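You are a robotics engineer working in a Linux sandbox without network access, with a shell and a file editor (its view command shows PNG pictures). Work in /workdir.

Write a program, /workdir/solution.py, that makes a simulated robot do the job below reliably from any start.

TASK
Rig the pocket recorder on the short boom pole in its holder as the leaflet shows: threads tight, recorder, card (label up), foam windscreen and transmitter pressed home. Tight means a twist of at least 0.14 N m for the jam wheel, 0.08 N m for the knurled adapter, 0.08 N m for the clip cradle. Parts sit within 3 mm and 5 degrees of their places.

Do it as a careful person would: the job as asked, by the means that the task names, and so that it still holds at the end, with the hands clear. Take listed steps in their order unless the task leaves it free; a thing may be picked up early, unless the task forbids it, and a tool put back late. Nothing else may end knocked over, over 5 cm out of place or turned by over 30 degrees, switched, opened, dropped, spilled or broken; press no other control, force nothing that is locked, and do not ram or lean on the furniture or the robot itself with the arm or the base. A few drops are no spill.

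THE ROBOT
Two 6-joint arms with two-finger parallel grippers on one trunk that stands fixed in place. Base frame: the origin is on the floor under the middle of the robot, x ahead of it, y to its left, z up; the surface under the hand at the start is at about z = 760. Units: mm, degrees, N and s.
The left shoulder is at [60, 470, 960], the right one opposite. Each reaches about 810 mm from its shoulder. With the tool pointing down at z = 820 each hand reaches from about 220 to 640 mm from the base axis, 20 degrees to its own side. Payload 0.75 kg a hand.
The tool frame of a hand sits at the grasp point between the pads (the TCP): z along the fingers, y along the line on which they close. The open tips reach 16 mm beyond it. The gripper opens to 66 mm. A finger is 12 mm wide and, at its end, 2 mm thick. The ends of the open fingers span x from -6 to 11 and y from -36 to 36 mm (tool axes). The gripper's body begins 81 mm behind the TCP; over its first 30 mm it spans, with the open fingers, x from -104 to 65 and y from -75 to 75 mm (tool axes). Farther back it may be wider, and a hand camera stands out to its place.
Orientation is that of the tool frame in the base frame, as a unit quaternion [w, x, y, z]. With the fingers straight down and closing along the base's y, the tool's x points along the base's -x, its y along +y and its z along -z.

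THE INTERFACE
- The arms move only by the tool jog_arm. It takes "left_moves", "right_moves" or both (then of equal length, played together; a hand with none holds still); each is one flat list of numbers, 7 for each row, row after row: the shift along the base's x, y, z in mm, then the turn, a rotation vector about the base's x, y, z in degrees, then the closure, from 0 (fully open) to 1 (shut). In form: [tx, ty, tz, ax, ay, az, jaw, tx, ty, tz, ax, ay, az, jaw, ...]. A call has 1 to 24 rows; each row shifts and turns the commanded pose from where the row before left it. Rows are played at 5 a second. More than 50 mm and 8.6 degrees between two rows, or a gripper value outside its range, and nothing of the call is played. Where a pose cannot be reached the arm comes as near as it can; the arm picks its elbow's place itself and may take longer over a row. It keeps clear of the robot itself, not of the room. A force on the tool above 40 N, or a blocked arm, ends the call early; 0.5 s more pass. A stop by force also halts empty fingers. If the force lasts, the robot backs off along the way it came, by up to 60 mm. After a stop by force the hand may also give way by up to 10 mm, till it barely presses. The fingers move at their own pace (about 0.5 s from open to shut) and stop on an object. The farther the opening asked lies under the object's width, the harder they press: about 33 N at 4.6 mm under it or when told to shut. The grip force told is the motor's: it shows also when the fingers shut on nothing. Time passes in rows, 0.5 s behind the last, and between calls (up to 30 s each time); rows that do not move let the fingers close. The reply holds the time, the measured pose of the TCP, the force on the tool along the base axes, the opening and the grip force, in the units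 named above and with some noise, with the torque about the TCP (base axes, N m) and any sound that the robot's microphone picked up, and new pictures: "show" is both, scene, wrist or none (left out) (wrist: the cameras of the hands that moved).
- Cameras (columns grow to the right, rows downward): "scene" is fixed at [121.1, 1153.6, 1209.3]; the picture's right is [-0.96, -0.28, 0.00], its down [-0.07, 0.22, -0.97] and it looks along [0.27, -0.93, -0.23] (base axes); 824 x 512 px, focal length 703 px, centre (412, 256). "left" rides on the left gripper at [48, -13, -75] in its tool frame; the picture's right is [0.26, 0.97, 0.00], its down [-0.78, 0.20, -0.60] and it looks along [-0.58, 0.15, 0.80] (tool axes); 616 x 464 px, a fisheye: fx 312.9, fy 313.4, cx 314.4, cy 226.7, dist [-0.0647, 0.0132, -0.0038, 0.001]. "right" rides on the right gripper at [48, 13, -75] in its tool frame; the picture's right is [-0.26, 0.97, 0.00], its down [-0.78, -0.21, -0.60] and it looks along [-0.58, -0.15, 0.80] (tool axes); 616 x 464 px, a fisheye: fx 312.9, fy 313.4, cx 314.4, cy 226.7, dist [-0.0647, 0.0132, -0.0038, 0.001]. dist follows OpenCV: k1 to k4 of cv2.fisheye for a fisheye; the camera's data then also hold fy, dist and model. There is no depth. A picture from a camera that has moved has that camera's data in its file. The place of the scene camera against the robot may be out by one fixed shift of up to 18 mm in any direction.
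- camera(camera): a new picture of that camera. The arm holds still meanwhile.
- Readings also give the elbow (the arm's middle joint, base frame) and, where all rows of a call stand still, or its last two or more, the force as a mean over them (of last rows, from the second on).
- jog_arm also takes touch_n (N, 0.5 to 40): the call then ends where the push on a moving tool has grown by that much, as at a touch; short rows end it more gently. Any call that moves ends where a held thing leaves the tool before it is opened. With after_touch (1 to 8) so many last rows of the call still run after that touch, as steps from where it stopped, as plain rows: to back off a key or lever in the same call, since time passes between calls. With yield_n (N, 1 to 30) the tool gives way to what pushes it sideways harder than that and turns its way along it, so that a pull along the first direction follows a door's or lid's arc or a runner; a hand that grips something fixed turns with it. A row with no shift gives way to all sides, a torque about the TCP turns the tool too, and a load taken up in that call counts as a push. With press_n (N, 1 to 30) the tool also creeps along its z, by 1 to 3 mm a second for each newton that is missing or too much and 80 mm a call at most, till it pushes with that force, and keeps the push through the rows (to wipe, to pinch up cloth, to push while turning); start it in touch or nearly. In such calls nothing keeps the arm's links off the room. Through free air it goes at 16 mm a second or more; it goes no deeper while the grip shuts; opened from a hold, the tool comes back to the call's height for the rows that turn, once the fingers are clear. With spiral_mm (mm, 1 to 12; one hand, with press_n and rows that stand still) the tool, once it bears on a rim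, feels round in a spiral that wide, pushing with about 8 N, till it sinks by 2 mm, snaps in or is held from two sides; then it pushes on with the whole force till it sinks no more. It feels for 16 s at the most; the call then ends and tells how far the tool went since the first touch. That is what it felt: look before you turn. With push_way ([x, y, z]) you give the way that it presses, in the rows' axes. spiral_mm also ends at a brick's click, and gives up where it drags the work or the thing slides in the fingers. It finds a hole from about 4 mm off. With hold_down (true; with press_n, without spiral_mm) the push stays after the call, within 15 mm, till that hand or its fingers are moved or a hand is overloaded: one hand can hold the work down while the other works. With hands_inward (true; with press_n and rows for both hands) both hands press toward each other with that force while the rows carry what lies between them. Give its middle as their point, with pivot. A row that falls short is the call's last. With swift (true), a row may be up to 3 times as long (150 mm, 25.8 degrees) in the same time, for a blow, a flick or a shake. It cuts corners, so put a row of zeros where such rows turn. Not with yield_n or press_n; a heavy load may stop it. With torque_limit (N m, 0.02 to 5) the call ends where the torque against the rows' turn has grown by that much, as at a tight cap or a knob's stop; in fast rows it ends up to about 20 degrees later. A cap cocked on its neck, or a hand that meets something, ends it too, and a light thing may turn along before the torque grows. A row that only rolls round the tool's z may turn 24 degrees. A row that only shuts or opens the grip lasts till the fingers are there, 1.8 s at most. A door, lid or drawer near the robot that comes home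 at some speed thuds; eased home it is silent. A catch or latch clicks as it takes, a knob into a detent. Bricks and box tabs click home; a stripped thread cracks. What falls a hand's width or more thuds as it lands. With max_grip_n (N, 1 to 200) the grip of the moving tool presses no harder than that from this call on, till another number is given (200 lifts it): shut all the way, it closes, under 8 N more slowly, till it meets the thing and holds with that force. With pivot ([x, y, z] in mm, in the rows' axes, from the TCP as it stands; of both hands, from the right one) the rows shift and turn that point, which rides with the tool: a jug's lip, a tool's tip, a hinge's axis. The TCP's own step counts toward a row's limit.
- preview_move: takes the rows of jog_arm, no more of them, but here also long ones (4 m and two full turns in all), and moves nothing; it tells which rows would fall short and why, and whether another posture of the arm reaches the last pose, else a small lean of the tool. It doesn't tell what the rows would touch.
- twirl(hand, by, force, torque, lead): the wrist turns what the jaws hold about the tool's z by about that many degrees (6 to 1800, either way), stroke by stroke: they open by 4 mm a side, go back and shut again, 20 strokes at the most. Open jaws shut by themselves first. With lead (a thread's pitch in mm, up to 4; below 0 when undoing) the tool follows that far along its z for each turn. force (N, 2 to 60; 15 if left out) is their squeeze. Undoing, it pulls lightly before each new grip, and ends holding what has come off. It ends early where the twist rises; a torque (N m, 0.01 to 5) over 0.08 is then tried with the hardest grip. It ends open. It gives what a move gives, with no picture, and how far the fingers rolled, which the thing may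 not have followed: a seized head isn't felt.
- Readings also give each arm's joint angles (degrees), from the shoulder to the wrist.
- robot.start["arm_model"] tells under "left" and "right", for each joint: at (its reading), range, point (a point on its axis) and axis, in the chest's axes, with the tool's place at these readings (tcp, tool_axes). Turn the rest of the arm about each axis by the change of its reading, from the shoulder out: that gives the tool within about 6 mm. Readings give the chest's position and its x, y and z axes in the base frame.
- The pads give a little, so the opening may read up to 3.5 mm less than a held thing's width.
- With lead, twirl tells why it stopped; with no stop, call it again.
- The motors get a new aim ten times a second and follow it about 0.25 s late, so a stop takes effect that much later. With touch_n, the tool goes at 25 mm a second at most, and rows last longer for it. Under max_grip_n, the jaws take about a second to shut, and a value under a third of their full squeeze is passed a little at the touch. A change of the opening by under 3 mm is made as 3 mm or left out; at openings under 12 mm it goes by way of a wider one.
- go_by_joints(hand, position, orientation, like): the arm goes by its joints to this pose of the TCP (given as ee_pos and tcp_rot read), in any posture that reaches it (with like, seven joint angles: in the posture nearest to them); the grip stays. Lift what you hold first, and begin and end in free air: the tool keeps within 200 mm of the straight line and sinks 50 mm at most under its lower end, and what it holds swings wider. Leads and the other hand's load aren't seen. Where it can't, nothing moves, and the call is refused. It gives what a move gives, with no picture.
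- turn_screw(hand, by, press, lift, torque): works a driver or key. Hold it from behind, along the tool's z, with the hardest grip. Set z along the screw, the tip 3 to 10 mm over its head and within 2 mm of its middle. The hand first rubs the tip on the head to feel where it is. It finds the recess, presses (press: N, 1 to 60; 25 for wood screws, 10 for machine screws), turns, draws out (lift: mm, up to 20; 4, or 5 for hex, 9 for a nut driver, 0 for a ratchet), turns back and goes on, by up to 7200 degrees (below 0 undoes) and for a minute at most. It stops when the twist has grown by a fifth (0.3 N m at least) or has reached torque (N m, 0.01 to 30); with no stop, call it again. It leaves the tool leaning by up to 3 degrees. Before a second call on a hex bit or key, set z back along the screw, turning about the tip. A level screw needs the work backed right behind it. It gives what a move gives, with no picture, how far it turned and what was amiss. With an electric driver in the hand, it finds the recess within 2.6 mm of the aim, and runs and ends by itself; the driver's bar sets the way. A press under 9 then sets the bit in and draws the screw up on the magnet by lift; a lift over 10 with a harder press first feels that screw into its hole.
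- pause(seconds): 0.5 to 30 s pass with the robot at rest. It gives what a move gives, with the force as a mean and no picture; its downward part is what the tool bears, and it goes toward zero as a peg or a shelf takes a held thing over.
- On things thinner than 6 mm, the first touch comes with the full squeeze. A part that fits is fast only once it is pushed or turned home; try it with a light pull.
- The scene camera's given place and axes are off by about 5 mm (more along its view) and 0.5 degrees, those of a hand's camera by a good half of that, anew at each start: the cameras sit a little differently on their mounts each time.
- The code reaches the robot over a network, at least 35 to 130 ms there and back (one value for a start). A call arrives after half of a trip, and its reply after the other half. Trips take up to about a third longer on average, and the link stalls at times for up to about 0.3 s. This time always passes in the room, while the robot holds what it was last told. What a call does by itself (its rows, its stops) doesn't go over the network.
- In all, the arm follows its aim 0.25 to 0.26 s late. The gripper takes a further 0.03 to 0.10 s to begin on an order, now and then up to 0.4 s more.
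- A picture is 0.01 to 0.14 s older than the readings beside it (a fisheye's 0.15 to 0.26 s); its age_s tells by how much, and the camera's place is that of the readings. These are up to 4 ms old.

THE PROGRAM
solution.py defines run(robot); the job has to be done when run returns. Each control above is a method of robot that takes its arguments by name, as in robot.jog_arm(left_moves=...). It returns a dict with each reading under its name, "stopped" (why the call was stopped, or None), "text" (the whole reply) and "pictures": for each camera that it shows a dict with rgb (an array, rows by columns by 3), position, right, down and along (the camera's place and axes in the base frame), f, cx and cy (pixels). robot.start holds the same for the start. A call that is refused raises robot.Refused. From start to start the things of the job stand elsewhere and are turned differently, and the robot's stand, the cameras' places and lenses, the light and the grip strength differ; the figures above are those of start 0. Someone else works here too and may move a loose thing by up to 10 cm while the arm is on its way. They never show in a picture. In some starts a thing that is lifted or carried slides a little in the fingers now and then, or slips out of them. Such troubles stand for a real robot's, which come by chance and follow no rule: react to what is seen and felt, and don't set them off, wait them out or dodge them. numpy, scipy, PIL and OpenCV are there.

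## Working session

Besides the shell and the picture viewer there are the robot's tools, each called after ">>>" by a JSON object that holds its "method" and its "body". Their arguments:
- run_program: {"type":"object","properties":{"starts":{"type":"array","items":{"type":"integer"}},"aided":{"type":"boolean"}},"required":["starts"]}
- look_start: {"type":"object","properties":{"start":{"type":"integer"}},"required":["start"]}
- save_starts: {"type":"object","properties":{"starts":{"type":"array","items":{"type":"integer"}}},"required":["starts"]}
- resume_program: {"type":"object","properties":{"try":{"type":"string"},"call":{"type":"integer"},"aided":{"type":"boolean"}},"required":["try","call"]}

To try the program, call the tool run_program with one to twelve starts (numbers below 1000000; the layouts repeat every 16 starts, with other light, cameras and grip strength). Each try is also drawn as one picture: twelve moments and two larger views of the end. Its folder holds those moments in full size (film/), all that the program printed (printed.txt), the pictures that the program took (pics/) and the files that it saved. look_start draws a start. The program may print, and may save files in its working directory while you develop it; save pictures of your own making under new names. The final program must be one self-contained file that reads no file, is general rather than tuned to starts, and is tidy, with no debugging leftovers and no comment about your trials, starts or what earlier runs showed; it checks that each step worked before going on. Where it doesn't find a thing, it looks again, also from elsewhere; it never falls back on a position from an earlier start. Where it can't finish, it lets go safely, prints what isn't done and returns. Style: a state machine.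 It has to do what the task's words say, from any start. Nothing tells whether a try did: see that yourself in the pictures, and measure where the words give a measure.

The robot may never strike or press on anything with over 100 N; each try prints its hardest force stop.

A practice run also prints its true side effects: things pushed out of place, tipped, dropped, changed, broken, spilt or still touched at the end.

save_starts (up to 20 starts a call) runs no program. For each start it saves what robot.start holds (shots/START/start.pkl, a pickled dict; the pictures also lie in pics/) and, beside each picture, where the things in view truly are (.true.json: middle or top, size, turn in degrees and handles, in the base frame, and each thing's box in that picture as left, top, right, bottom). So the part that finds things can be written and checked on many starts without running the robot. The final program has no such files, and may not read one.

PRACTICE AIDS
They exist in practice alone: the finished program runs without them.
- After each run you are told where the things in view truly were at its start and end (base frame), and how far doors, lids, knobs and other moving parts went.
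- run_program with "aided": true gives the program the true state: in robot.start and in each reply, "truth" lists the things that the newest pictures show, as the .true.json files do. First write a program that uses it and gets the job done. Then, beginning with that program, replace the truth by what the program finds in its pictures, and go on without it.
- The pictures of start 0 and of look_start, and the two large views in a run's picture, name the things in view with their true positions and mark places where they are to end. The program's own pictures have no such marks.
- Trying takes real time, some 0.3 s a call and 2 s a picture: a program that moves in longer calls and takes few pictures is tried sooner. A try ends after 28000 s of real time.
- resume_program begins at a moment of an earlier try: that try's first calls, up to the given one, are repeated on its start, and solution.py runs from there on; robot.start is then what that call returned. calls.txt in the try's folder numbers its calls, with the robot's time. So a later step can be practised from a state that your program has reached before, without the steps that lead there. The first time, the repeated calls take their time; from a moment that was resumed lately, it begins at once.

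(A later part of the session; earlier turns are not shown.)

```bash
cd /workdir; wc -l src/*; cat src/10_geometry* src/40_shapes*
```

```text
   192 src/10_geometry.py
   239 src/20_board.py
    99 src/30_calibration.py
   143 src/40_shapes.py
   163 src/45_fitting.py
   168 src/48_finding.py
    58 src/50_room.py
   253 src/55_hand.py
   225 src/60_bench.py
   285 src/70_handling.py
   273 src/80_rigging.py
   257 src/85_pressing.py
    52 src/90_machine.py
  2407 total
"""Rig the pocket recorder on the short boom pole.

All planning is done in the frame of the work board (origin in the middle of its top, x away from the robot, z up).
The board's printed grid tells where a hand camera truly is; parts are found by fitting their outlines.
Units are mm, degrees, N and s.
"""
import math

import cv2
import numpy as np
from scipy.spatial import ConvexHull, cKDTree
from scipy.spatial.transform import Rotation

# ----------------------------------------------------------------------------------------------------------------------
# Geometry
# ----------------------------------------------------------------------------------------------------------------------
EX, EY, EZ = np.eye(3)


class Trouble(Exception):
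    """A step did not work; it may be tried again."""


class Lost(Trouble):
    """A part has left the fingers, or the place where it was put."""


class Slid(Trouble):
    """A part sits so badly in the fingers that it has to be set down and taken anew."""


def norm(v):
    return np.linalg.norm(v, axis=-1)


def unit(v):
    v = np.asarray(v, float)
    return v / (norm(v)[..., None] + 1e-12)


def wrap(degrees):
    return (np.asarray(degrees) + 180.0) % 360.0 - 180.0


def turn(vector):
    """Rotation matrix of a rotation vector in degrees."""
    return cv2.Rodrigues(np.radians(np.asarray(vector, float)))[0]


def turn_of(matrix):
    """Rotation vector in degrees of a rotation matrix."""
    return np.degrees(Rotation.from_matrix(matrix).as_rotvec())


def about(axis, degrees):
    """Rotation matrices about coordinate axis 0, 1 or 2, for one angle or an array of angles."""
    angle = np.radians(np.asarray(degrees, float))
    i, j = (axis + 1) % 3, (axis + 2) % 3
    out = np.zeros(angle.shape + (3, 3))
    out[..., axis, axis] = 1.0
    out[..., i, i] = out[..., j, j] = np.cos(angle)
    out[..., j, i] = np.sin(angle)
    out[..., i, j] = -np.sin(angle)
    return out


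def pose(position=(0.0, 0.0, 0.0), rotation=None):
    """Homogeneous matrices from positions and rotations."""
    position = np.asarray(position, float)
    rotation = np.eye(3) if rotation is None else np.asarray(rotation, float)
    out = np.zeros(np.broadcast_shapes(position.shape[:-1], rotation.shape[:-2]) + (4, 4))
    out[..., :3, :3] = rotation
    out[..., :3, 3] = position
    out[..., 3, 3] = 1.0
    return out


def inverse(frame):
    back = np.swapaxes(frame[..., :3, :3], -1, -2)
    return pose(-(back @ frame[..., :3, 3:])[..., 0], back)


def apply(frame, points):
    return np.asarray(points, float) @ np.swapaxes(frame[..., :3, :3], -1, -2) + (
        frame[:3, 3] if frame.ndim == 2 else frame[..., None, :3, 3])


def shifted(frame, shift):
    return pose(shift) @ frame


def nudged(frame, step):
    """A frame moved by six numbers (shift and rotation vector) given in its own axes."""
    return frame @ pose(step[:3], turn(step[3:]))


def step_to(frame, other):
    """The six numbers that nudge one frame into another."""
    local = inverse(frame) @ other
    return np.r_[local[:3, 3], turn_of(local[:3, :3])]


def swung(frame, centre, vector):
    """A frame turned about a point by a rotation vector."""
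    return pose(centre, turn(vector)) @ pose(-np.asarray(centre, float)) @ frame


def flat(x, y, z, yaw):
    return pose((x, y, z), about(2, yaw))


def yaw_of(frame):
    return math.degrees(math.atan2(frame[1, 0], frame[0, 0]))


def tilt_of(frame):
    return math.degrees(math.acos(np.clip(frame[2, 2], -1.0, 1.0)))


def between(first, second, share):
    step = step_to(first, second)
    return nudged(first, step * share)


def jacobian(function, x, delta=0.01):
    value = function(x)
    return value, np.stack([(function(x + delta * e) - value) / delta for e in np.eye(len(x))], axis=-1)


class Kinematics:
    """Closed-form model of one arm. Both arms use the joint signs of an arm whose roll axes point outward."""
    JOINTS = [0, 1, 3, 4, 5, 6]

    def __init__(self, model, chest):
        at = np.array(model["at"])[self.JOINTS]
        points = np.array(model["point"])[self.JOINTS] + np.array(chest)
        axes = np.array(model["axis"])[self.JOINTS]
        self.sign = np.ones(6)
        self.sign[0] = np.sign(axes[0, 2])
        self.sign[3] = np.sign(axes[3] @ (points[4] - points[2]))
        self.sign[5] = np.sign(axes[5] @ np.array(model["tool_axes"][2]))
        self.limits = np.sort(np.array(model["range"])[self.JOINTS] * self.sign[:, None], axis=1)
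        self.shoulder = points[1]
        upper = points[2] - points[1]
        self.upper, self.fore = norm(upper), norm(points[4] - points[2])
        self.tool = norm(np.array(model["tcp"]) + np.array(chest) - points[4])
        heading = math.radians(at[0] * self.sign[0])
        ahead = upper[0] * math.cos(heading) + upper[1] * math.sin(heading)
        self.crank = math.degrees(math.atan2(ahead, upper[2])) - at[1]

    def elbow_and_wrist(self, q):
        waist = about(2, q[..., 0])
        elbow = self.shoulder + self.upper * (waist @ about(1, q[..., 1] + self.crank))[..., 2]
        forearm = waist @ about(1, q[..., 1] + q[..., 2])
        return elbow, elbow + self.fore * forearm[..., 2], forearm

    def forward(self, q):
        _, wrist, forearm = self.elbow_and_wrist(q)
        rotation = forearm @ about(2, q[..., 3]) @ about(1, q[..., 4]) @ about(2, q[..., 5])
        return pose(wrist + self.tool * rotation[..., 2], rotation)

    def backward(self, frame):
        """Joint angles for tool frames, always with the wrist bent the same way. Beyond reach the arm is stretched."""
        rotation = frame[..., :3, :3]
        reach = frame[..., :3, 3] - self.tool * rotation[..., 2] - self.shoulder
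        cosine = (norm(reach) ** 2 - self.upper ** 2 - self.fore ** 2) / (2 * self.upper * self.fore)
        bend = np.arccos(np.clip(cosine, -1.0, 1.0))
        waist = np.degrees(np.arctan2(reach[..., 1], reach[..., 0]))
        lift = np.degrees(np.arctan2(norm(reach[..., :2]), reach[..., 2])
                          - np.arctan2(self.fore * np.sin(bend), self.upper + self.fore * np.cos(bend))) - self.crank
        elbow = np.degrees(bend) + self.crank
        rest = np.swapaxes(about(2, waist) @ about(1, lift + elbow), -1, -2) @ rotation
        roll = np.degrees(np.arctan2(rest[..., 1, 2], rest[..., 0, 2]))
        pitch = np.degrees(np.arccos(np.clip(rest[..., 2, 2], -1.0, 1.0)))
        spin = np.degrees(np.arctan2(rest[..., 2, 1], -rest[..., 2, 0]))
        return np.stack([waist, lift, elbow, roll, pitch, spin], axis=-1)

    def slack(self, q):
        """Degrees to the nearest joint limit; elbow and wrist count from bends that still steer well."""
        margin = np.minimum(q - self.limits[:, 0], self.limits[:, 1] - q).min(axis=-1)
        return np.minimum(margin, np.minimum(q[..., 2] - self.crank - 16.0, q[..., 4] - 10.0))

    def read(self, reply, side):
        """Joint angles from all the rounded readings of a reply."""
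        coarse = np.array(reply[side + "_joint angles"])[self.JOINTS] * self.sign
        w, x, y, z = reply[side + "_tcp_rot"]
        told = pose(reply[side + "_ee_pos"], Rotation.from_quat([x, y, z, w]).as_matrix())
        weight = np.array([10.0, 10.0, 10.0, 15.0, 15.0, 15.0])
        error, slope = jacobian(lambda q: step_to(told, self.forward(q)) * weight, coarse)
        return coarse - np.linalg.solve(slope.T @ slope + 20.0 ** 2 * np.eye(6), slope.T @ error)


# ----------------------------------------------------------------------------------------------------------------------
# Shapes of the parts, as convex pieces and flat marks
# ----------------------------------------------------------------------------------------------------------------------
def corners(x, y, z):
    return np.array([(a, b, c) for a in x for b in y for c in z], float)


def rounded(x, y, z, radius):
    """Points on a box with rounded edges."""
    ways = unit(corners((0, 1, 2.4), (0, 1, 2.4), (0, 1, 2.4))[1:])
    low, high = np.array([x, y, z], float).T
    signs = corners((-1, 1), (-1, 1), (-1, 1))
    centres = (low + high) / 2 + signs * ((high - low) / 2 - radius)
    return np.unique((centres[:, None] + radius * signs[:, None] * ways).reshape(-1, 3).round(3), axis=0)


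def ring(radius, centre, axis=2, count=32):
    angle = np.linspace(0, 2 * np.pi, count, endpoint=False)
    circle = np.stack([np.cos(angle), np.sin(angle), 0 * angle], axis=1)
    return radius * np.roll(circle, (axis + 1) % 3, axis=1) + centre


def lathe(*profile):
    """Points of a body of revolution about z, from (radius, height) pairs."""
    return np.vstack([ring(radius, (0, 0, height)) for radius, height in profile])


class Piece:
    """A convex solid, or with `facing` a flat mark that shows from one side. `tint` names its colour, if it has one."""

    def __init__(self, points, tint, facing=None):
        self.points, self.tint, self.facing = np.asarray(points, float), tint, facing
        self.centre = self.points.mean(axis=0)
        if facing is None:
            hull = ConvexHull(self.points)
            self.points = self.points[hull.vertices]
            self.planes = np.unique(hull.equations.round(4), axis=0)

    def outline(self, eye):
        """The corners of the outline as seen from a point, counter-clockwise."""
        view = unit(self.centre - eye)
        if self.facing is not None and view @ self.facing > -0.2:
            return self.points[:0]
        side = unit(np.cross(view, EX if abs(view[0]) < 0.8 else EY))
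        local = (self.points - eye) @ np.column_stack([side, np.cross(view, side), view])
        spots = local[:, :2] / np.maximum(local[:, 2:], 1.0)
        return self.points[cv2.convexHull((1000 * spots).astype(np.float32), returnPoints=False)[:, 0]]

    def covers(self, eye, points, margin):
        """Which points lie within or behind this solid, grown by a margin."""
        start = self.planes[:, :3] @ eye + self.planes[:, 3] - margin
        rate = (points - eye) @ self.planes[:, :3].T
        with np.errstate(divide="ignore", invalid="ignore"):
            crossing = -start / rate
        enter = np.where(rate < 0, crossing, 0.0).max(axis=1)
        leave = np.where(rate > 0, crossing, 1.0).min(axis=1)
        return enter < np.minimum(leave, 1.0)


def moved(pieces, frame):
    return [Piece(apply(frame, piece.points), piece.tint, None if piece.facing is None else frame[:3, :3] @ piece.facing)
            for piece in pieces]


def mirrored(points):
    points = np.array(points, float)
    return np.vstack([points, points * (-1, 1, 1)])


def slab(outline, low, high):
    return np.array([(x, y, z) for x, y in outline for z in (low, high)], float)


WHEEL_HEIGHT, ADAPTER_BODY, ADAPTER_HEIGHT = 9.2, 16.8, 23.6
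STUD_SHOULDER, STUD_TOP = 85.7, 101.2
CRADLE_FLOOR = 19.5
SLOT = np.array([26.0, 23.4, 16.1])
JACK = np.array([0.0, -55.1, 18.2])

SHAPES = {
    # Origin on the board, below the stud.
    "stud": [Piece(lathe((4.8, STUD_SHOULDER), (4.8, STUD_TOP)), "any"),
             Piece(lathe((8.5, 56.4), (8.5, STUD_SHOULDER - 0.7), (7.8, STUD_SHOULDER)), "any"),
             Piece(ring(4.7, (0, 0, STUD_TOP)), "any", EZ),
             Piece(rounded((-10.5, 10.5), (-13.7, 13.7), (28.4, 56.4), 3.5), "dark")],
    "holder": [Piece(corners((-54.5, 54.5), (-54, 310), (0, 8)), "dark"),
               Piece(np.vstack([ring(16, (0, y, 42.5), axis=1) for y in (225, 375)]), "dark"),
               Piece(np.vstack([ring(12, (0, y, 42.5), axis=1) for y in (-13, 225)]), "dark"),
               Piece(lathe((8.5, 8), (8.5, STUD_TOP)), "any")],
    # Origin in the middle of the lower face.
    "wheel": [Piece(lathe((22.9, 0), (23.95, 1), (23.95, WHEEL_HEIGHT - 1), (22.9, WHEEL_HEIGHT)), "red"),
              Piece(ring(4.9, (0, 0, WHEEL_HEIGHT)), "any", EZ), Piece(ring(4.9, (0, 0, 0)), "any", -EZ)],
    # Origin in the mouth of the bore, z toward the screw.
    "adapter": [Piece(lathe((8.5, 0), (9.1, 0.6), (9.1, ADAPTER_BODY - 0.6), (8.5, ADAPTER_BODY)), "brass"),
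                Piece(lathe((3.0, ADAPTER_BODY), (3.0, ADAPTER_HEIGHT)), "steel"),
                Piece(ring(4.8, (0, 0, 0)), "dark", -EZ), Piece(ring(8.9, (0, 0, ADAPTER_BODY)), "brass", EZ)],
    # Origin in the mouth of the threaded boss, y toward the nose.
    "cradle": [Piece(mirrored(slab([(29.2, -49.6), (29.2, -16), (16.5, 42), (15.2, 44.3), (12.3, 45.5)],
                                   CRADLE_FLOOR - 3.5, CRADLE_FLOOR)), "dark"),
               Piece(corners((27.2, 29.2), (-49.6, -16), (CRADLE_FLOOR - 3.5, 38.5)), "dark"),
               Piece(corners((-27.2, -29.2), (-49.6, -16), (CRADLE_FLOOR - 3.5, 38.5)), "dark"),
               Piece(corners((-29.2, 29.2), (-49.6, -47.4), (CRADLE_FLOOR - 3.5, CRADLE_FLOOR + 4)), "dark"),
               Piece(lathe((10, 0), (10, CRADLE_FLOOR - 3)), "dark")],
    # Origin in the middle of the underside, y toward the microphones.
    "recorder": [Piece(rounded((-26, 26), (-55.1, 55.1), (0, 30.2), 3.9), "pale"),
                 Piece(corners((-19.5, 19.5), (55, 59.5), (4, 26)), "dark"),
                 Piece(corners((-19, 19), (59.5, 80), (5, 25)), None),
                 Piece(corners((-20.9, 20.9), (13.6, 41.3), (30.4,)), "dark", EZ),
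                 Piece(corners((-18.3, 18.3), (16.2, 38.8), (30.5,)), "bright", EZ),
                 Piece(ring(6.5, (0, -3.75, 30.5)), "red", EZ),
                 Piece(SLOT + corners((0.1,), (-13.5, 13.5), (-2.3, 2.3)), "dark", EX),
                 Piece(ring(2.2, JACK - 0.1 * EY, axis=1), "dark", -EY)]
    + [Piece(ring(4.1, (x, -21.85, 30.5)), "dark", EZ) for x in (-14.05, 0, 14.05)],
    # Origin in the middle of the leading edge, which goes in along -z; the label faces +y.
    "card": [Piece(corners((-12, 12), (-1.05, 1.05), (0, 32)), "brass")],
    # Origin in the middle of the mouth, which goes on along -z.
    "foam": [Piece(np.maximum(rounded((-29.2, 29.2), (-21.3, 21.3), (-3, 46.5), 12), (-99, -99, 0)), "pale"),
             Piece(corners((-20.5, 20.5), (-12, 12), (-0.1,)), "dark", -EZ)],
    # Origin at the tip of the plug, which goes in along -z.
    "transmitter": [Piece(rounded((-10, 10), (-8.1, 8.1), (13.8, 53.9), 2.3), "blue"),
                    Piece(lathe((0.8, 0), (1.6, 1.5), (1.6, 13.8)), "steel")],
}
WIDTHS = {"wheel": 47.0, "adapter": 18.0, "cradle": 58.4, "recorder": 52.0, "card": 2.1, "foam": 58.0,
          "transmitter": 20.0}
FINGER = [np.array([(-0.8, 0, 14.8), (8.8, 0, 14.8), (-0.8, 1.8, 14.8), (8.8, 1.8, 14.8), (-27.2, 7.5, -57.6),
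                    (21, 5, -37), (19.2, 25, -37), (-27.2, 26, -57.6)]),
          np.vstack([ring(8.3, (19.6, y, -49.8), axis=1, count=12) for y in (5.7, 26.5)]),
          corners((-27, 24), (6, 30), (-56, -81))]


def held_pieces(name, gap, sight):
    """Seen from the hand, foam is squashed, the card's face glares and the adapter's far rim gives no edge end-on."""
    if name == "card":
        return [Piece(SHAPES[name][0].points, "glossy brass")]
    if name == "foam":
        return moved(SHAPES[name], np.diag([min(1.0, (gap + 1.4) / WIDTHS[name]), 1.0, 1.0, 1.0]))
    if name == "adapter" and abs(sight[2]) > 0.75:
        return [Piece(SHAPES[name][0].points, None)] + SHAPES[name][1:]
    return SHAPES[name]


def finger_pieces(gap):
    return [Piece((points + (0, gap / 2, 0)) * (1, side, 1), "dark") for points in FINGER for side in (-1, 1)]
```

```bash
cd /workdir; cat src/45_fitting* src/48_finding* src/50_room*
```

```text
# ----------------------------------------------------------------------------------------------------------------------
# Fitting shapes to pictures
# ----------------------------------------------------------------------------------------------------------------------
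def step_up(value, low, high):
    return np.clip((value - low) / (high - low), 0.0, 1.0)


def tint_share(colour, tint):
    """How well colours (scaled so that the board has its usual green) match a tint, from 0 to 1."""
    red, green, blue = np.moveaxis(np.log(colour + 4.0), -1, 0)
    grey = (1 - step_up(green - np.maximum(red, blue), 0.07, 0.16)) * (1 - step_up(np.abs(red - blue), 0.25, 0.45))
    if tint == "red":
        return step_up(red - green, 0.15, 0.4) * step_up(blue - green, -0.5, -0.25)
    if tint == "brass":
        return step_up(green - blue, 0.33, 0.6) * step_up(green - red, -0.45, -0.3)
    if tint == "glossy brass":
        return np.maximum(tint_share(colour, "brass"), step_up(np.minimum(red, green), 5.2, 5.4))
    if tint == "blue":
        return step_up(blue - red, 0.25, 0.5) * step_up(blue - green, 0.0, 0.15)
    if tint == "pale":
        return 0.3 * step_up(green, 3.2, 3.8) + 0.7 * grey * step_up(green, 3.6, 4.2)
    if tint == "steel":
        return 0.3 + 0.7 * grey
    if tint == "dark":
        return np.maximum(1 - step_up(green, 4.0, 5.0), 0.6 * grey * (1 - step_up(green, 5.0, 5.3)))
    if tint == "bright":
        return step_up(green, 4.0, 5.0)
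    return np.ones_like(red)


def dense(polygon, eye, spacing):
    """Points along a closed polygon, so many radians apart as seen from a point, and the directions there."""
    sides, sights = np.roll(polygon, -1, axis=0) - polygon, unit(polygon - eye)
    lengths = norm(np.roll(sights, -1, axis=0) - sights) + 1e-9
    ends = np.cumsum(lengths)
    places = np.arange(max(8, int(ends[-1] / spacing))) + 0.5
    places *= ends[-1] / len(places)
    index = np.searchsorted(ends, places)
    return polygon[index] + sides[index] * (1.0 - (ends[index] - places) / lengths[index])[:, None], unit(sides[index])


def paint(picture, pieces, frame, grow=0):
    """Mask of the pixels that solid pieces cover."""
    mask = np.zeros(picture.hidden.shape, np.uint8)
    eye = apply(inverse(frame), picture.frame[:3, 3])
    for piece in pieces:
        if piece.facing is None:
            outline = piece.outline(eye)
            sides = np.roll(outline, -1, axis=0) - outline
            points = (outline[:, None] + sides[:, None] * np.linspace(0, 1, 6, endpoint=False)[:, None]).reshape(-1, 3)
            cv2.fillPoly(mask, [picture.pixels(apply(frame, points)).round().astype(np.int32)], 1)
    return cv2.dilate(mask, np.ones((2 * grow + 1, 2 * grow + 1), np.uint8))


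class Edges:
    """The visible outline of a shape in one picture, and the edges that the picture shows near it."""

    def __init__(self, picture, pieces, frame, reach, covers=()):
        eye = apply(inverse(frame), picture.frame[:3, 3])
        points, ways, owners = [np.zeros((0, 3))], [np.zeros((0, 3))], [np.zeros(0, int)]
        for index, piece in enumerate(pieces):
            outline = piece.outline(eye)
            if len(outline) < 3 or piece.tint is None:
                continue
            spots, along = dense(outline, eye, 2.5 / picture.focal[0])
            free = np.ones(len(spots), bool)
            for other in pieces:
                if other is not piece and other.facing is None:
                    free &= ~other.covers(eye, spots, -0.3)
            points.append(spots[free])
            ways.append(along[free])
            owners.append(np.full(free.sum(), index))
        points, ways, owners = np.vstack(points), np.vstack(ways), np.concatenate(owners)
        self.whole = len(points)
        self.picture, self.count = picture, 0
        if not self.whole:
            return
        world = apply(frame, points)
        pixels = picture.pixels(world)
        free = picture.shows(pixels) & (world[:, 2] > -0.5)
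        for others, place in covers:
            back = inverse(place)
            for other in others:
                if other.facing is None:
                    free &= ~other.covers(apply(back, picture.frame[:3, 3]), apply(back, world), 0.5)
        self.points, self.owners, self.pixels = points[free], owners[free], pixels[free]
        self.count = int(free.sum())
        if not self.count:
            return
        tangent = unit(picture.pixels(apply(frame, self.points + 0.1 * ways[free])) - self.pixels)
        self.normals = np.stack([tangent[:, 1], -tangent[:, 0]], axis=1)
        self.search(pieces, tangent, reach)

    def search(self, pieces, tangent, reach):
        steps = np.arange(-reach - 2.0, reach + 2.01, 0.5)
        line = self.pixels[:, None] + steps[:, None] * self.normals[:, None]
        colour = sum(self.picture.sample(self.picture.soft, line + k * tangent[:, None]) for k in (-1, 0, 1)) / 3
        share = np.ones(colour.shape[:2])
        plain = np.zeros(self.count, bool)
        for index in np.unique(self.owners):
            mine = self.owners == index
            share[mine] = tint_share(colour[mine], pieces[index].tint)
            plain[mine] = pieces[index].tint == "any"
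        level = np.sqrt(colour)
        change = norm(level[:, 5:-3] - level[:, 3:-5])
        inside, outside = share[:, :-8], share[:, 8:]
        fitting = np.where(plain[:, None], 1.0, inside * (1.0 - 0.75 * outside))
        peak = np.zeros(change.shape, bool)
        peak[:, 1:-1] = (change[:, 1:-1] >= change[:, :-2]) & (change[:, 1:-1] > change[:, 2:])
        strength = peak * np.minimum(np.sqrt(change / 1.2), 1.3) * step_up(change, 0.1, 0.3) * fitting
        strength *= self.picture.sample(self.picture.hidden, line[:, 4:-4], cv2.INTER_NEAREST) == 0
        best = np.clip((strength * np.exp(-(steps[4:-4] / reach) ** 2)).argmax(axis=1), 1, change.shape[1] - 2)
        rows = np.arange(self.count)
        before, here, after = (change[rows, best + k] for k in (-1, 0, 1))
        self.offset = steps[4:-4][best] + 0.25 * np.clip((before - after) / (before - 2 * here + after - 1e-6), -1, 1)
        self.strength = np.minimum(strength[rows, best], 1.0)

    def slopes(self, frame):
        """Pixels that each point moves outward for a shift (mm) or turn (degrees) in the shape's own axes."""
        moves = np.concatenate([np.broadcast_to(np.eye(3), (self.count, 3, 3)),
                                np.radians(np.cross(np.eye(3), self.points[:, None]))], axis=1)
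        pixels = self.picture.pixels(apply(frame, self.points[:, None] + 0.05 * moves))
        return ((pixels - self.pixels[:, None]) * self.normals[:, None]).sum(axis=2) / 0.05


class Fit:
    """A shape's pose from one or more pictures. `spread` is the 6 x 6 covariance of the guess in the shape's axes."""

    def __init__(self, pictures, pieces, guess, spread, reaches=(10, 7, 5, 3, 2, 2), covers=()):
        self.frame, self.spread, self.quality, self.seen = guess, spread, 0.0, 0.0
        prior = np.linalg.inv(spread)
        for reach in reaches:
            views = [Edges(picture, pieces, self.frame, reach, covers) for picture in pictures]
            views = [view for view in views if view.count >= 8]
            if not views:
                self.quality = self.seen = 0.0
                return
            slope = np.vstack([view.slopes(self.frame) for view in views])
            offset = np.concatenate([view.offset for view in views])
            strength = np.concatenate([view.strength for view in views])
            away, step = step_to(guess, self.frame), np.zeros(6)
            for scale in (0.8 * reach, 0.5 * reach, 0.35 * reach, 0.35 * reach):
                weight = strength / (1 + ((offset - slope @ step) / scale) ** 2) ** 2 / (0.35 * reach + 0.3) ** 2
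                information = (slope * weight[:, None]).T @ slope + prior
                step = np.linalg.solve(information, (slope * weight[:, None]).T @ offset - prior @ away)
            self.frame, self.spread = nudged(self.frame, step), np.linalg.inv(information)
            self.quality = float(np.mean(np.minimum(2 * strength, 1.0) * np.exp(-(offset - slope @ step) ** 2)))
            self.seen = max(view.count / view.whole for view in views)
            self.count = len(offset)


def loose(shift, turning):
    """Covariance from spreads along and about a shape's axes."""
    return np.diag(np.r_[np.broadcast_to(shift, 3), np.broadcast_to(turning, 3)].astype(float) ** 2)


def loose_in_world(frame, shift, turning, centre=None):
    """The same from spreads along and about the outer axes, with turns about a given centre."""
    change = np.eye(6)
    if centre is not None:
        change[:3, 3:] = np.radians(np.cross(np.eye(3), frame[:3, 3] - centre)).T
    change = np.kron(np.eye(2), frame[:3, :3].T) @ change
    return change @ loose(shift, turning) @ change.T
# ----------------------------------------------------------------------------------------------------------------------
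# Finding the parts that lie about
# ----------------------------------------------------------------------------------------------------------------------
TABLE_LEVEL, CARD_STAND = -11.0, 2.2
TAIL_DOWN = about(0, -20.5)[:, 2]
UPS = {"holder": [EZ], "wheel": [EZ], "adapter": [EY, EZ], "cradle": [TAIL_DOWN, EZ], "recorder": [EZ],
       "card": [EZ], "foam": [EY], "transmitter": [EY]}
CELL = 4.0
MAP = np.stack(np.meshgrid(np.arange(-152.0, 156.0, CELL), np.arange(-540.0, 540.0, CELL), indexing="ij"), axis=-1)


FRONTS = {"card": (np.array([0.0, 1.05, 21.0]), EY), "foam": (np.zeros(3), -EZ)}


def shows_front(name, picture, frame):
    """Whether the card shows white print, or the foam a mouth that is darker than its lip, on the expected side."""
    def colours(*spans):
        return picture.sample(picture.soft, picture.pixels(apply(frame, FRONTS[name][0] + corners(*spans))))

    if name == "card":
        face = colours(np.arange(-8, 9), (0,), np.arange(-7, 7))
        note('front', np.mean(face[:, 2] > 0.55 * face[:, 1]))
        return np.mean(face[:, 2] > 0.55 * face[:, 1]) > 0.1
    mouth, lip = (np.median(colours(np.arange(-14, 15, 2), rows, (0,))) for rows in (np.arange(-2, 10), (-14, -15, -16)))
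    note('front', mouth, lip)
    return mouth < 0.8 * lip


def solid_points(name):
    return np.vstack([piece.points for piece in SHAPES[name] if piece.facing is None])


def middle_of(name):
    points = solid_points(name)
    return (points.min(axis=0) + points.max(axis=0)) / 2


def resting(name, up, places, yaws):
    """Frames of a part that lies with one of its directions up and its middle over given places."""
    axis = np.cross(up, EZ)
    rotation = turn((unit(axis) if norm(axis) > 1e-6 else EX) * math.degrees(math.acos(np.clip(up[2], -1.0, 1.0))))
    middle = rotation @ middle_of(name)
    lying = pose((-middle[0], -middle[1], -(solid_points(name) @ rotation[2]).min()), rotation)
    places = np.asarray(places, float)
    level = np.where((np.abs(places) < BOARD_HALF + 5).all(axis=-1), 0.0, TABLE_LEVEL)
    if name == "card" and up[2] > 0.9:
        level = level + CARD_STAND
    return pose(np.concatenate([places, level[..., None]], axis=-1), about(2, yaws)) @ lying


def squared_up(name, frame):
    """The frame of a round part that lies on its side, rolled so that its y points up."""
    if name != "adapter" or abs(frame[2, 2]) > 0.7:
        return frame
    side = unit(np.cross(EZ, frame[:3, 2]))
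    return pose(frame[:3, 3], np.column_stack([side, np.cross(frame[:3, 2], side), frame[:3, 2]]))


def inner_points(name, count=70):
    """Points spread through the pieces that have a part's main colour."""
    points = solid_points(name)
    cloud = np.random.default_rng(0).uniform(points.min(axis=0), points.max(axis=0), (60 * count, 3))
    inside = [(cloud @ piece.planes[:, :3].T + piece.planes[:, 3] < 0).all(axis=1)
              for piece in SHAPES[name] if piece.facing is None and piece.tint in (None, SHAPES[name][0].tint)]
    return cloud[np.any(inside, axis=0)][:count]


class Evidence:
    """How much the pictures agree that there is something of a given colour at a point."""

    def __init__(self, pictures, likeness, covers):
        self.pictures, self.layers = pictures, []
        for picture in pictures:
            known = picture.hidden.copy()
            for pieces, frame in covers:
                known |= paint(picture, pieces, frame, 3)
            self.layers.append(np.dstack([likeness(picture.soft), 1.0 - known]).astype(np.float32))

    def weighed(self, points):
        total, weights = np.zeros(points.shape[:-1]), np.zeros(points.shape[:-1])
        for picture, layer in zip(self.pictures, self.layers):
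            pixels = picture.pixels(points)
            share, free = np.moveaxis(picture.sample(layer, pixels), -1, 0)
            sight = picture.frame[:3, 3] - points
            weight = free * picture.shows(pixels) * np.maximum(unit(sight)[..., 2] - 0.25, 0.0) * (250.0 / norm(sight)) ** 2
            total, weights = total + share * weight, weights + weight
        return total, weights

    def at(self, points):
        total, weights = self.weighed(points)
        return total / (weights + 0.05)

    def level(self, height):
        return self.at(np.dstack([MAP, np.full(MAP.shape[:2], height)])).astype(np.float32)


def main_colour(name):
    tint = SHAPES[name][0].tint
    if tint == "pale":
        return lambda colour: np.maximum(tint_share(colour, tint) - 0.3, 0.0) / 0.7
    if tint == "dark":
        return lambda colour: tint_share(colour, tint) * ~(is_green(colour) | is_wood(colour))
    return lambda colour: tint_share(colour, tint)


def best_views(pictures, point, count):
    """The pictures that show a point largest."""
    shown = [picture for picture in pictures if picture.shows(picture.pixels([point]))[0]]
    return sorted(shown, key=lambda picture: norm(picture.frame[:3, 3] - point))[:count]


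def lying_spread(frame, shift=5.0, yaw=10.0):
    return loose_in_world(frame, (shift, shift, 1.0), (1.5, 1.5, yaw))


def search(name, pictures, covers, near=None, radius=1e3):
    """The best fit of a part to the blobs of its colour; its `merit` is over 0.3 or so for the real thing."""
    evidence, inner = Evidence(pictures, main_colour(name), covers), inner_points(name)
    lying = apply(resting(name, UPS[name][0], (0.0, 0.0), 0.0), inner)
    size = np.sqrt(np.prod(np.ptp(lying[:, :2], axis=0) + 4.0)) / CELL
    chart = evidence.level(lying[:, 2].mean())
    chart = cv2.GaussianBlur(chart, (0, 0), 0.25 * size) - 0.7 * cv2.GaussianBlur(chart, (0, 0), 0.9 * size)
    if near is not None:
        chart[norm(MAP - near[:2]) > radius] = 0.0
    steps = np.linspace(-1.0, 1.0, 5) * (2.0 + 0.6 * size)
    offsets, yaws = corners(steps, steps, (0,))[:, :2], np.arange(0.0, 360.0, 360.0 if name == "wheel" else 15.0)
    fits = []
    for _ in range(4):
        cell = np.unravel_index(chart.argmax(), chart.shape)
        if chart[cell] < 0.08 or (fits and max(fit.merit for fit in fits) > 0.55):
            break
        chart[norm(MAP - MAP[cell]) < 0.8 * size * CELL + 8.0] = 0.0
        views = best_views(pictures, np.r_[MAP[cell], lying[:, 2].mean()], 4)
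        for up in UPS[name]:
            frames = resting(name, up, (MAP[cell] + offsets)[None], yaws[:, None])
            scores = evidence.at(apply(frames.reshape(-1, 4, 4), inner)).mean(axis=1).reshape(frames.shape[:2])
            tops = scores.max(axis=1)
            for _ in range(4):
                index = tops.argmax()
                if tops[index] < max(0.25, 0.8 * scores.max()):
                    break
                tops[np.abs(wrap(yaws - yaws[index])) < 50.0] = 0.0
                guess = frames[index, scores[index].argmax()]
                fit = Fit(views, SHAPES[name], guess, lying_spread(guess, 6.0, 15.0), (14, 10, 7, 5, 3, 2, 2), covers)
                fit.merit = fit.quality * min(1.0, 1.5 * evidence.at(apply(fit.frame, inner)).mean(), 2.5 * fit.seen)
                fits.append(fit)
    return max(fits, key=lambda fit: fit.merit, default=None)


def find_holder(pictures):
    """The holder lies along the board: match its footprint, then fit the stud."""
    chart = Evidence(pictures, main_colour("holder"), ()).level(8.0)
    plate = SHAPES["holder"][0]
    size = (np.ptp(plate.points, axis=0)[:2] / CELL).round().astype(int) | 1
    sums = [cv2.boxFilter(chart, -1, (int(size[1] + rim), int(size[0] + rim)), normalize=False) for rim in (0, 8)]
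    score = (2.5 * sums[0] - 1.5 * sums[1]) * (np.abs(MAP) < BOARD_HALF).all(axis=2)
    guess = pose(np.r_[MAP[np.unravel_index(score.argmax(), score.shape)] - plate.centre[:2], 0.0])
    return Fit(pictures, SHAPES["holder"], guess, loose((6, 6, 0.3), (0.2, 0.2, 1.0)), (14, 10, 7, 5, 3, 2))


def find_blocks(pictures, covers):
    """Boxes round the wooden blocks that stand on the board."""
    chart = Evidence(pictures, lambda c: 1.0 * (c[..., 0] > c[..., 1]) * (c[..., 1] > 1.12 * c[..., 2]), covers).level(8.0)
    solid = (chart > 0.6) & (np.abs(MAP) < BOARD_HALF - 14).all(axis=2)
    count, labels = cv2.connectedComponents(solid.astype(np.uint8))
    spots = [MAP[labels == label] for label in range(1, count)]
    return boxes_at(np.eye(4), [np.c_[np.r_[cells.min(axis=0) - 2, 0], np.r_[cells.max(axis=0) + 2, 16]]
                                for cells in spots if len(cells) > 5])
# ----------------------------------------------------------------------------------------------------------------------
# What the arms must keep clear of
# ----------------------------------------------------------------------------------------------------------------------
BOUNDS = {"wheel": [((-24, 24), (-10, 10), (0, 9.5)), ((-10, 10), (-24, 24), (0, 9.5)), ((-19, 19), (-19, 19), (0, 9.5))],
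          "adapter": [((-9, 9), (-9, 9), (0, 24))],
          "cradle": [((-29.5, 29.5), (-50, -16), (16, 39)), ((-26, 26), (-16, 15), (0, 20)),
                     ((-20, 20), (15, 46), (16, 20))],
          "recorder": [((-26, 26), (-55, 55), (0, 31)), ((-21, 21), (55, 82), (3, 27))],
          "card": [((-12, 12), (-1, 1), (0, 32))],
          "foam": [((-29, 29), (-21, 21), (0, 47))],
          "transmitter": [((-10, 10), (-8, 8), (14, 54)), ((-2, 2), (-2, 2), (0, 14))],
          "holder": [((-55, 55), (-54, 310), (0, 8.5)), ((-17, 17), (-14, 120), (0, 59)), ((-22, 22), (120, 376), (0, 62))],
          "stud": [((-8.5, 8.5), (-8.5, 8.5), (50, STUD_SHOULDER)), ((-5, 5), (-5, 5), (50, STUD_TOP))]}


def boxes_at(frame, spans):
    """Boxes as (frame of the middle, half sizes)."""
    return [(frame @ pose(np.mean(span, axis=1)), np.ptp(span, axis=1) / 2.0) for span in spans]


def surroundings(board):
    """Table, the things behind the board with the leaning leaflet, and the robot's own stand."""
    return (boxes_at(np.eye(4), [((-2000, 2000), (-2000, 2000), (-200, 0)), ((142, 900), (-2000, 2000), (0, 108))])
            + boxes_at(pose((150, 0, 0), about(1, 18)), [((0, 400), (30, 600), (0, 290))])
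            + boxes_at(pose(-board), [((-300, 190), (-700, 700), (0, 850)), ((-60, 170), (-580, -360), (0, 900)),
                                      ((-60, 170), (360, 580), (0, 900))]))


def hand_balls(gap):
    """Balls (x, y, z, radius) in the tool frame that enclose fingers, body and cameras."""
    half = gap / 2
    fingers = [(0.3, half + 1, 14.5, 1.2), (7.7, half + 1, 14.5, 1.2), (-1, half + 3, 7, 2.7), (8, half + 3, 7, 2.7),
               (-2, half + 5, -1, 4.2), (8, half + 5, -1, 4.2), (-5, half + 8, -14, 6.5), (9, half + 8, -14, 6.5),
               (-10, half + 13, -32, 10), (10, half + 13, -32, 10), (-16, half + 17, -56, 13), (17, half + 16, -52, 13),
               (0, 58, -98, 22), (0, 25, -98, 24), (48, 12, -86, 19)]
    body = [(45, 0, -112, 24), (-82, 0, -104, 25), (-85, 0, -130, 30), (-45, 0, -115, 30), (0, 0, -140, 42),
            (0, 0, -200, 45)]
    return np.array(fingers + [(x, -y, z, r) for x, y, z, r in fingers] + body)


def load_balls(name, seat):
    """Small balls along the edges of a held part, in the tool frame."""
    points = np.vstack([corners(*((low, (low + high) / 2, high) for low, high in span)) for span in BOUNDS[name]])
    return np.c_[apply(seat, points), np.zeros(len(points))]


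def clearance(points, radii, boxes):
    """Least gap between sets of balls (... x n x 3) and boxes."""
    least = np.full(points.shape[:-2], 1e3)
    for frame, half in boxes:
        beyond = np.abs((points - frame[:3, 3]) @ frame[:3, :3]) - half
        gap = norm(np.maximum(beyond, 0.0)) + np.minimum(beyond.max(axis=-1), 0.0) - radii
        least = np.minimum(least, gap.min(axis=-1))
    return least


def room_for(frames, balls, boxes):
    return clearance(apply(frames, balls[:, :3]), balls[:, 3], boxes)
```

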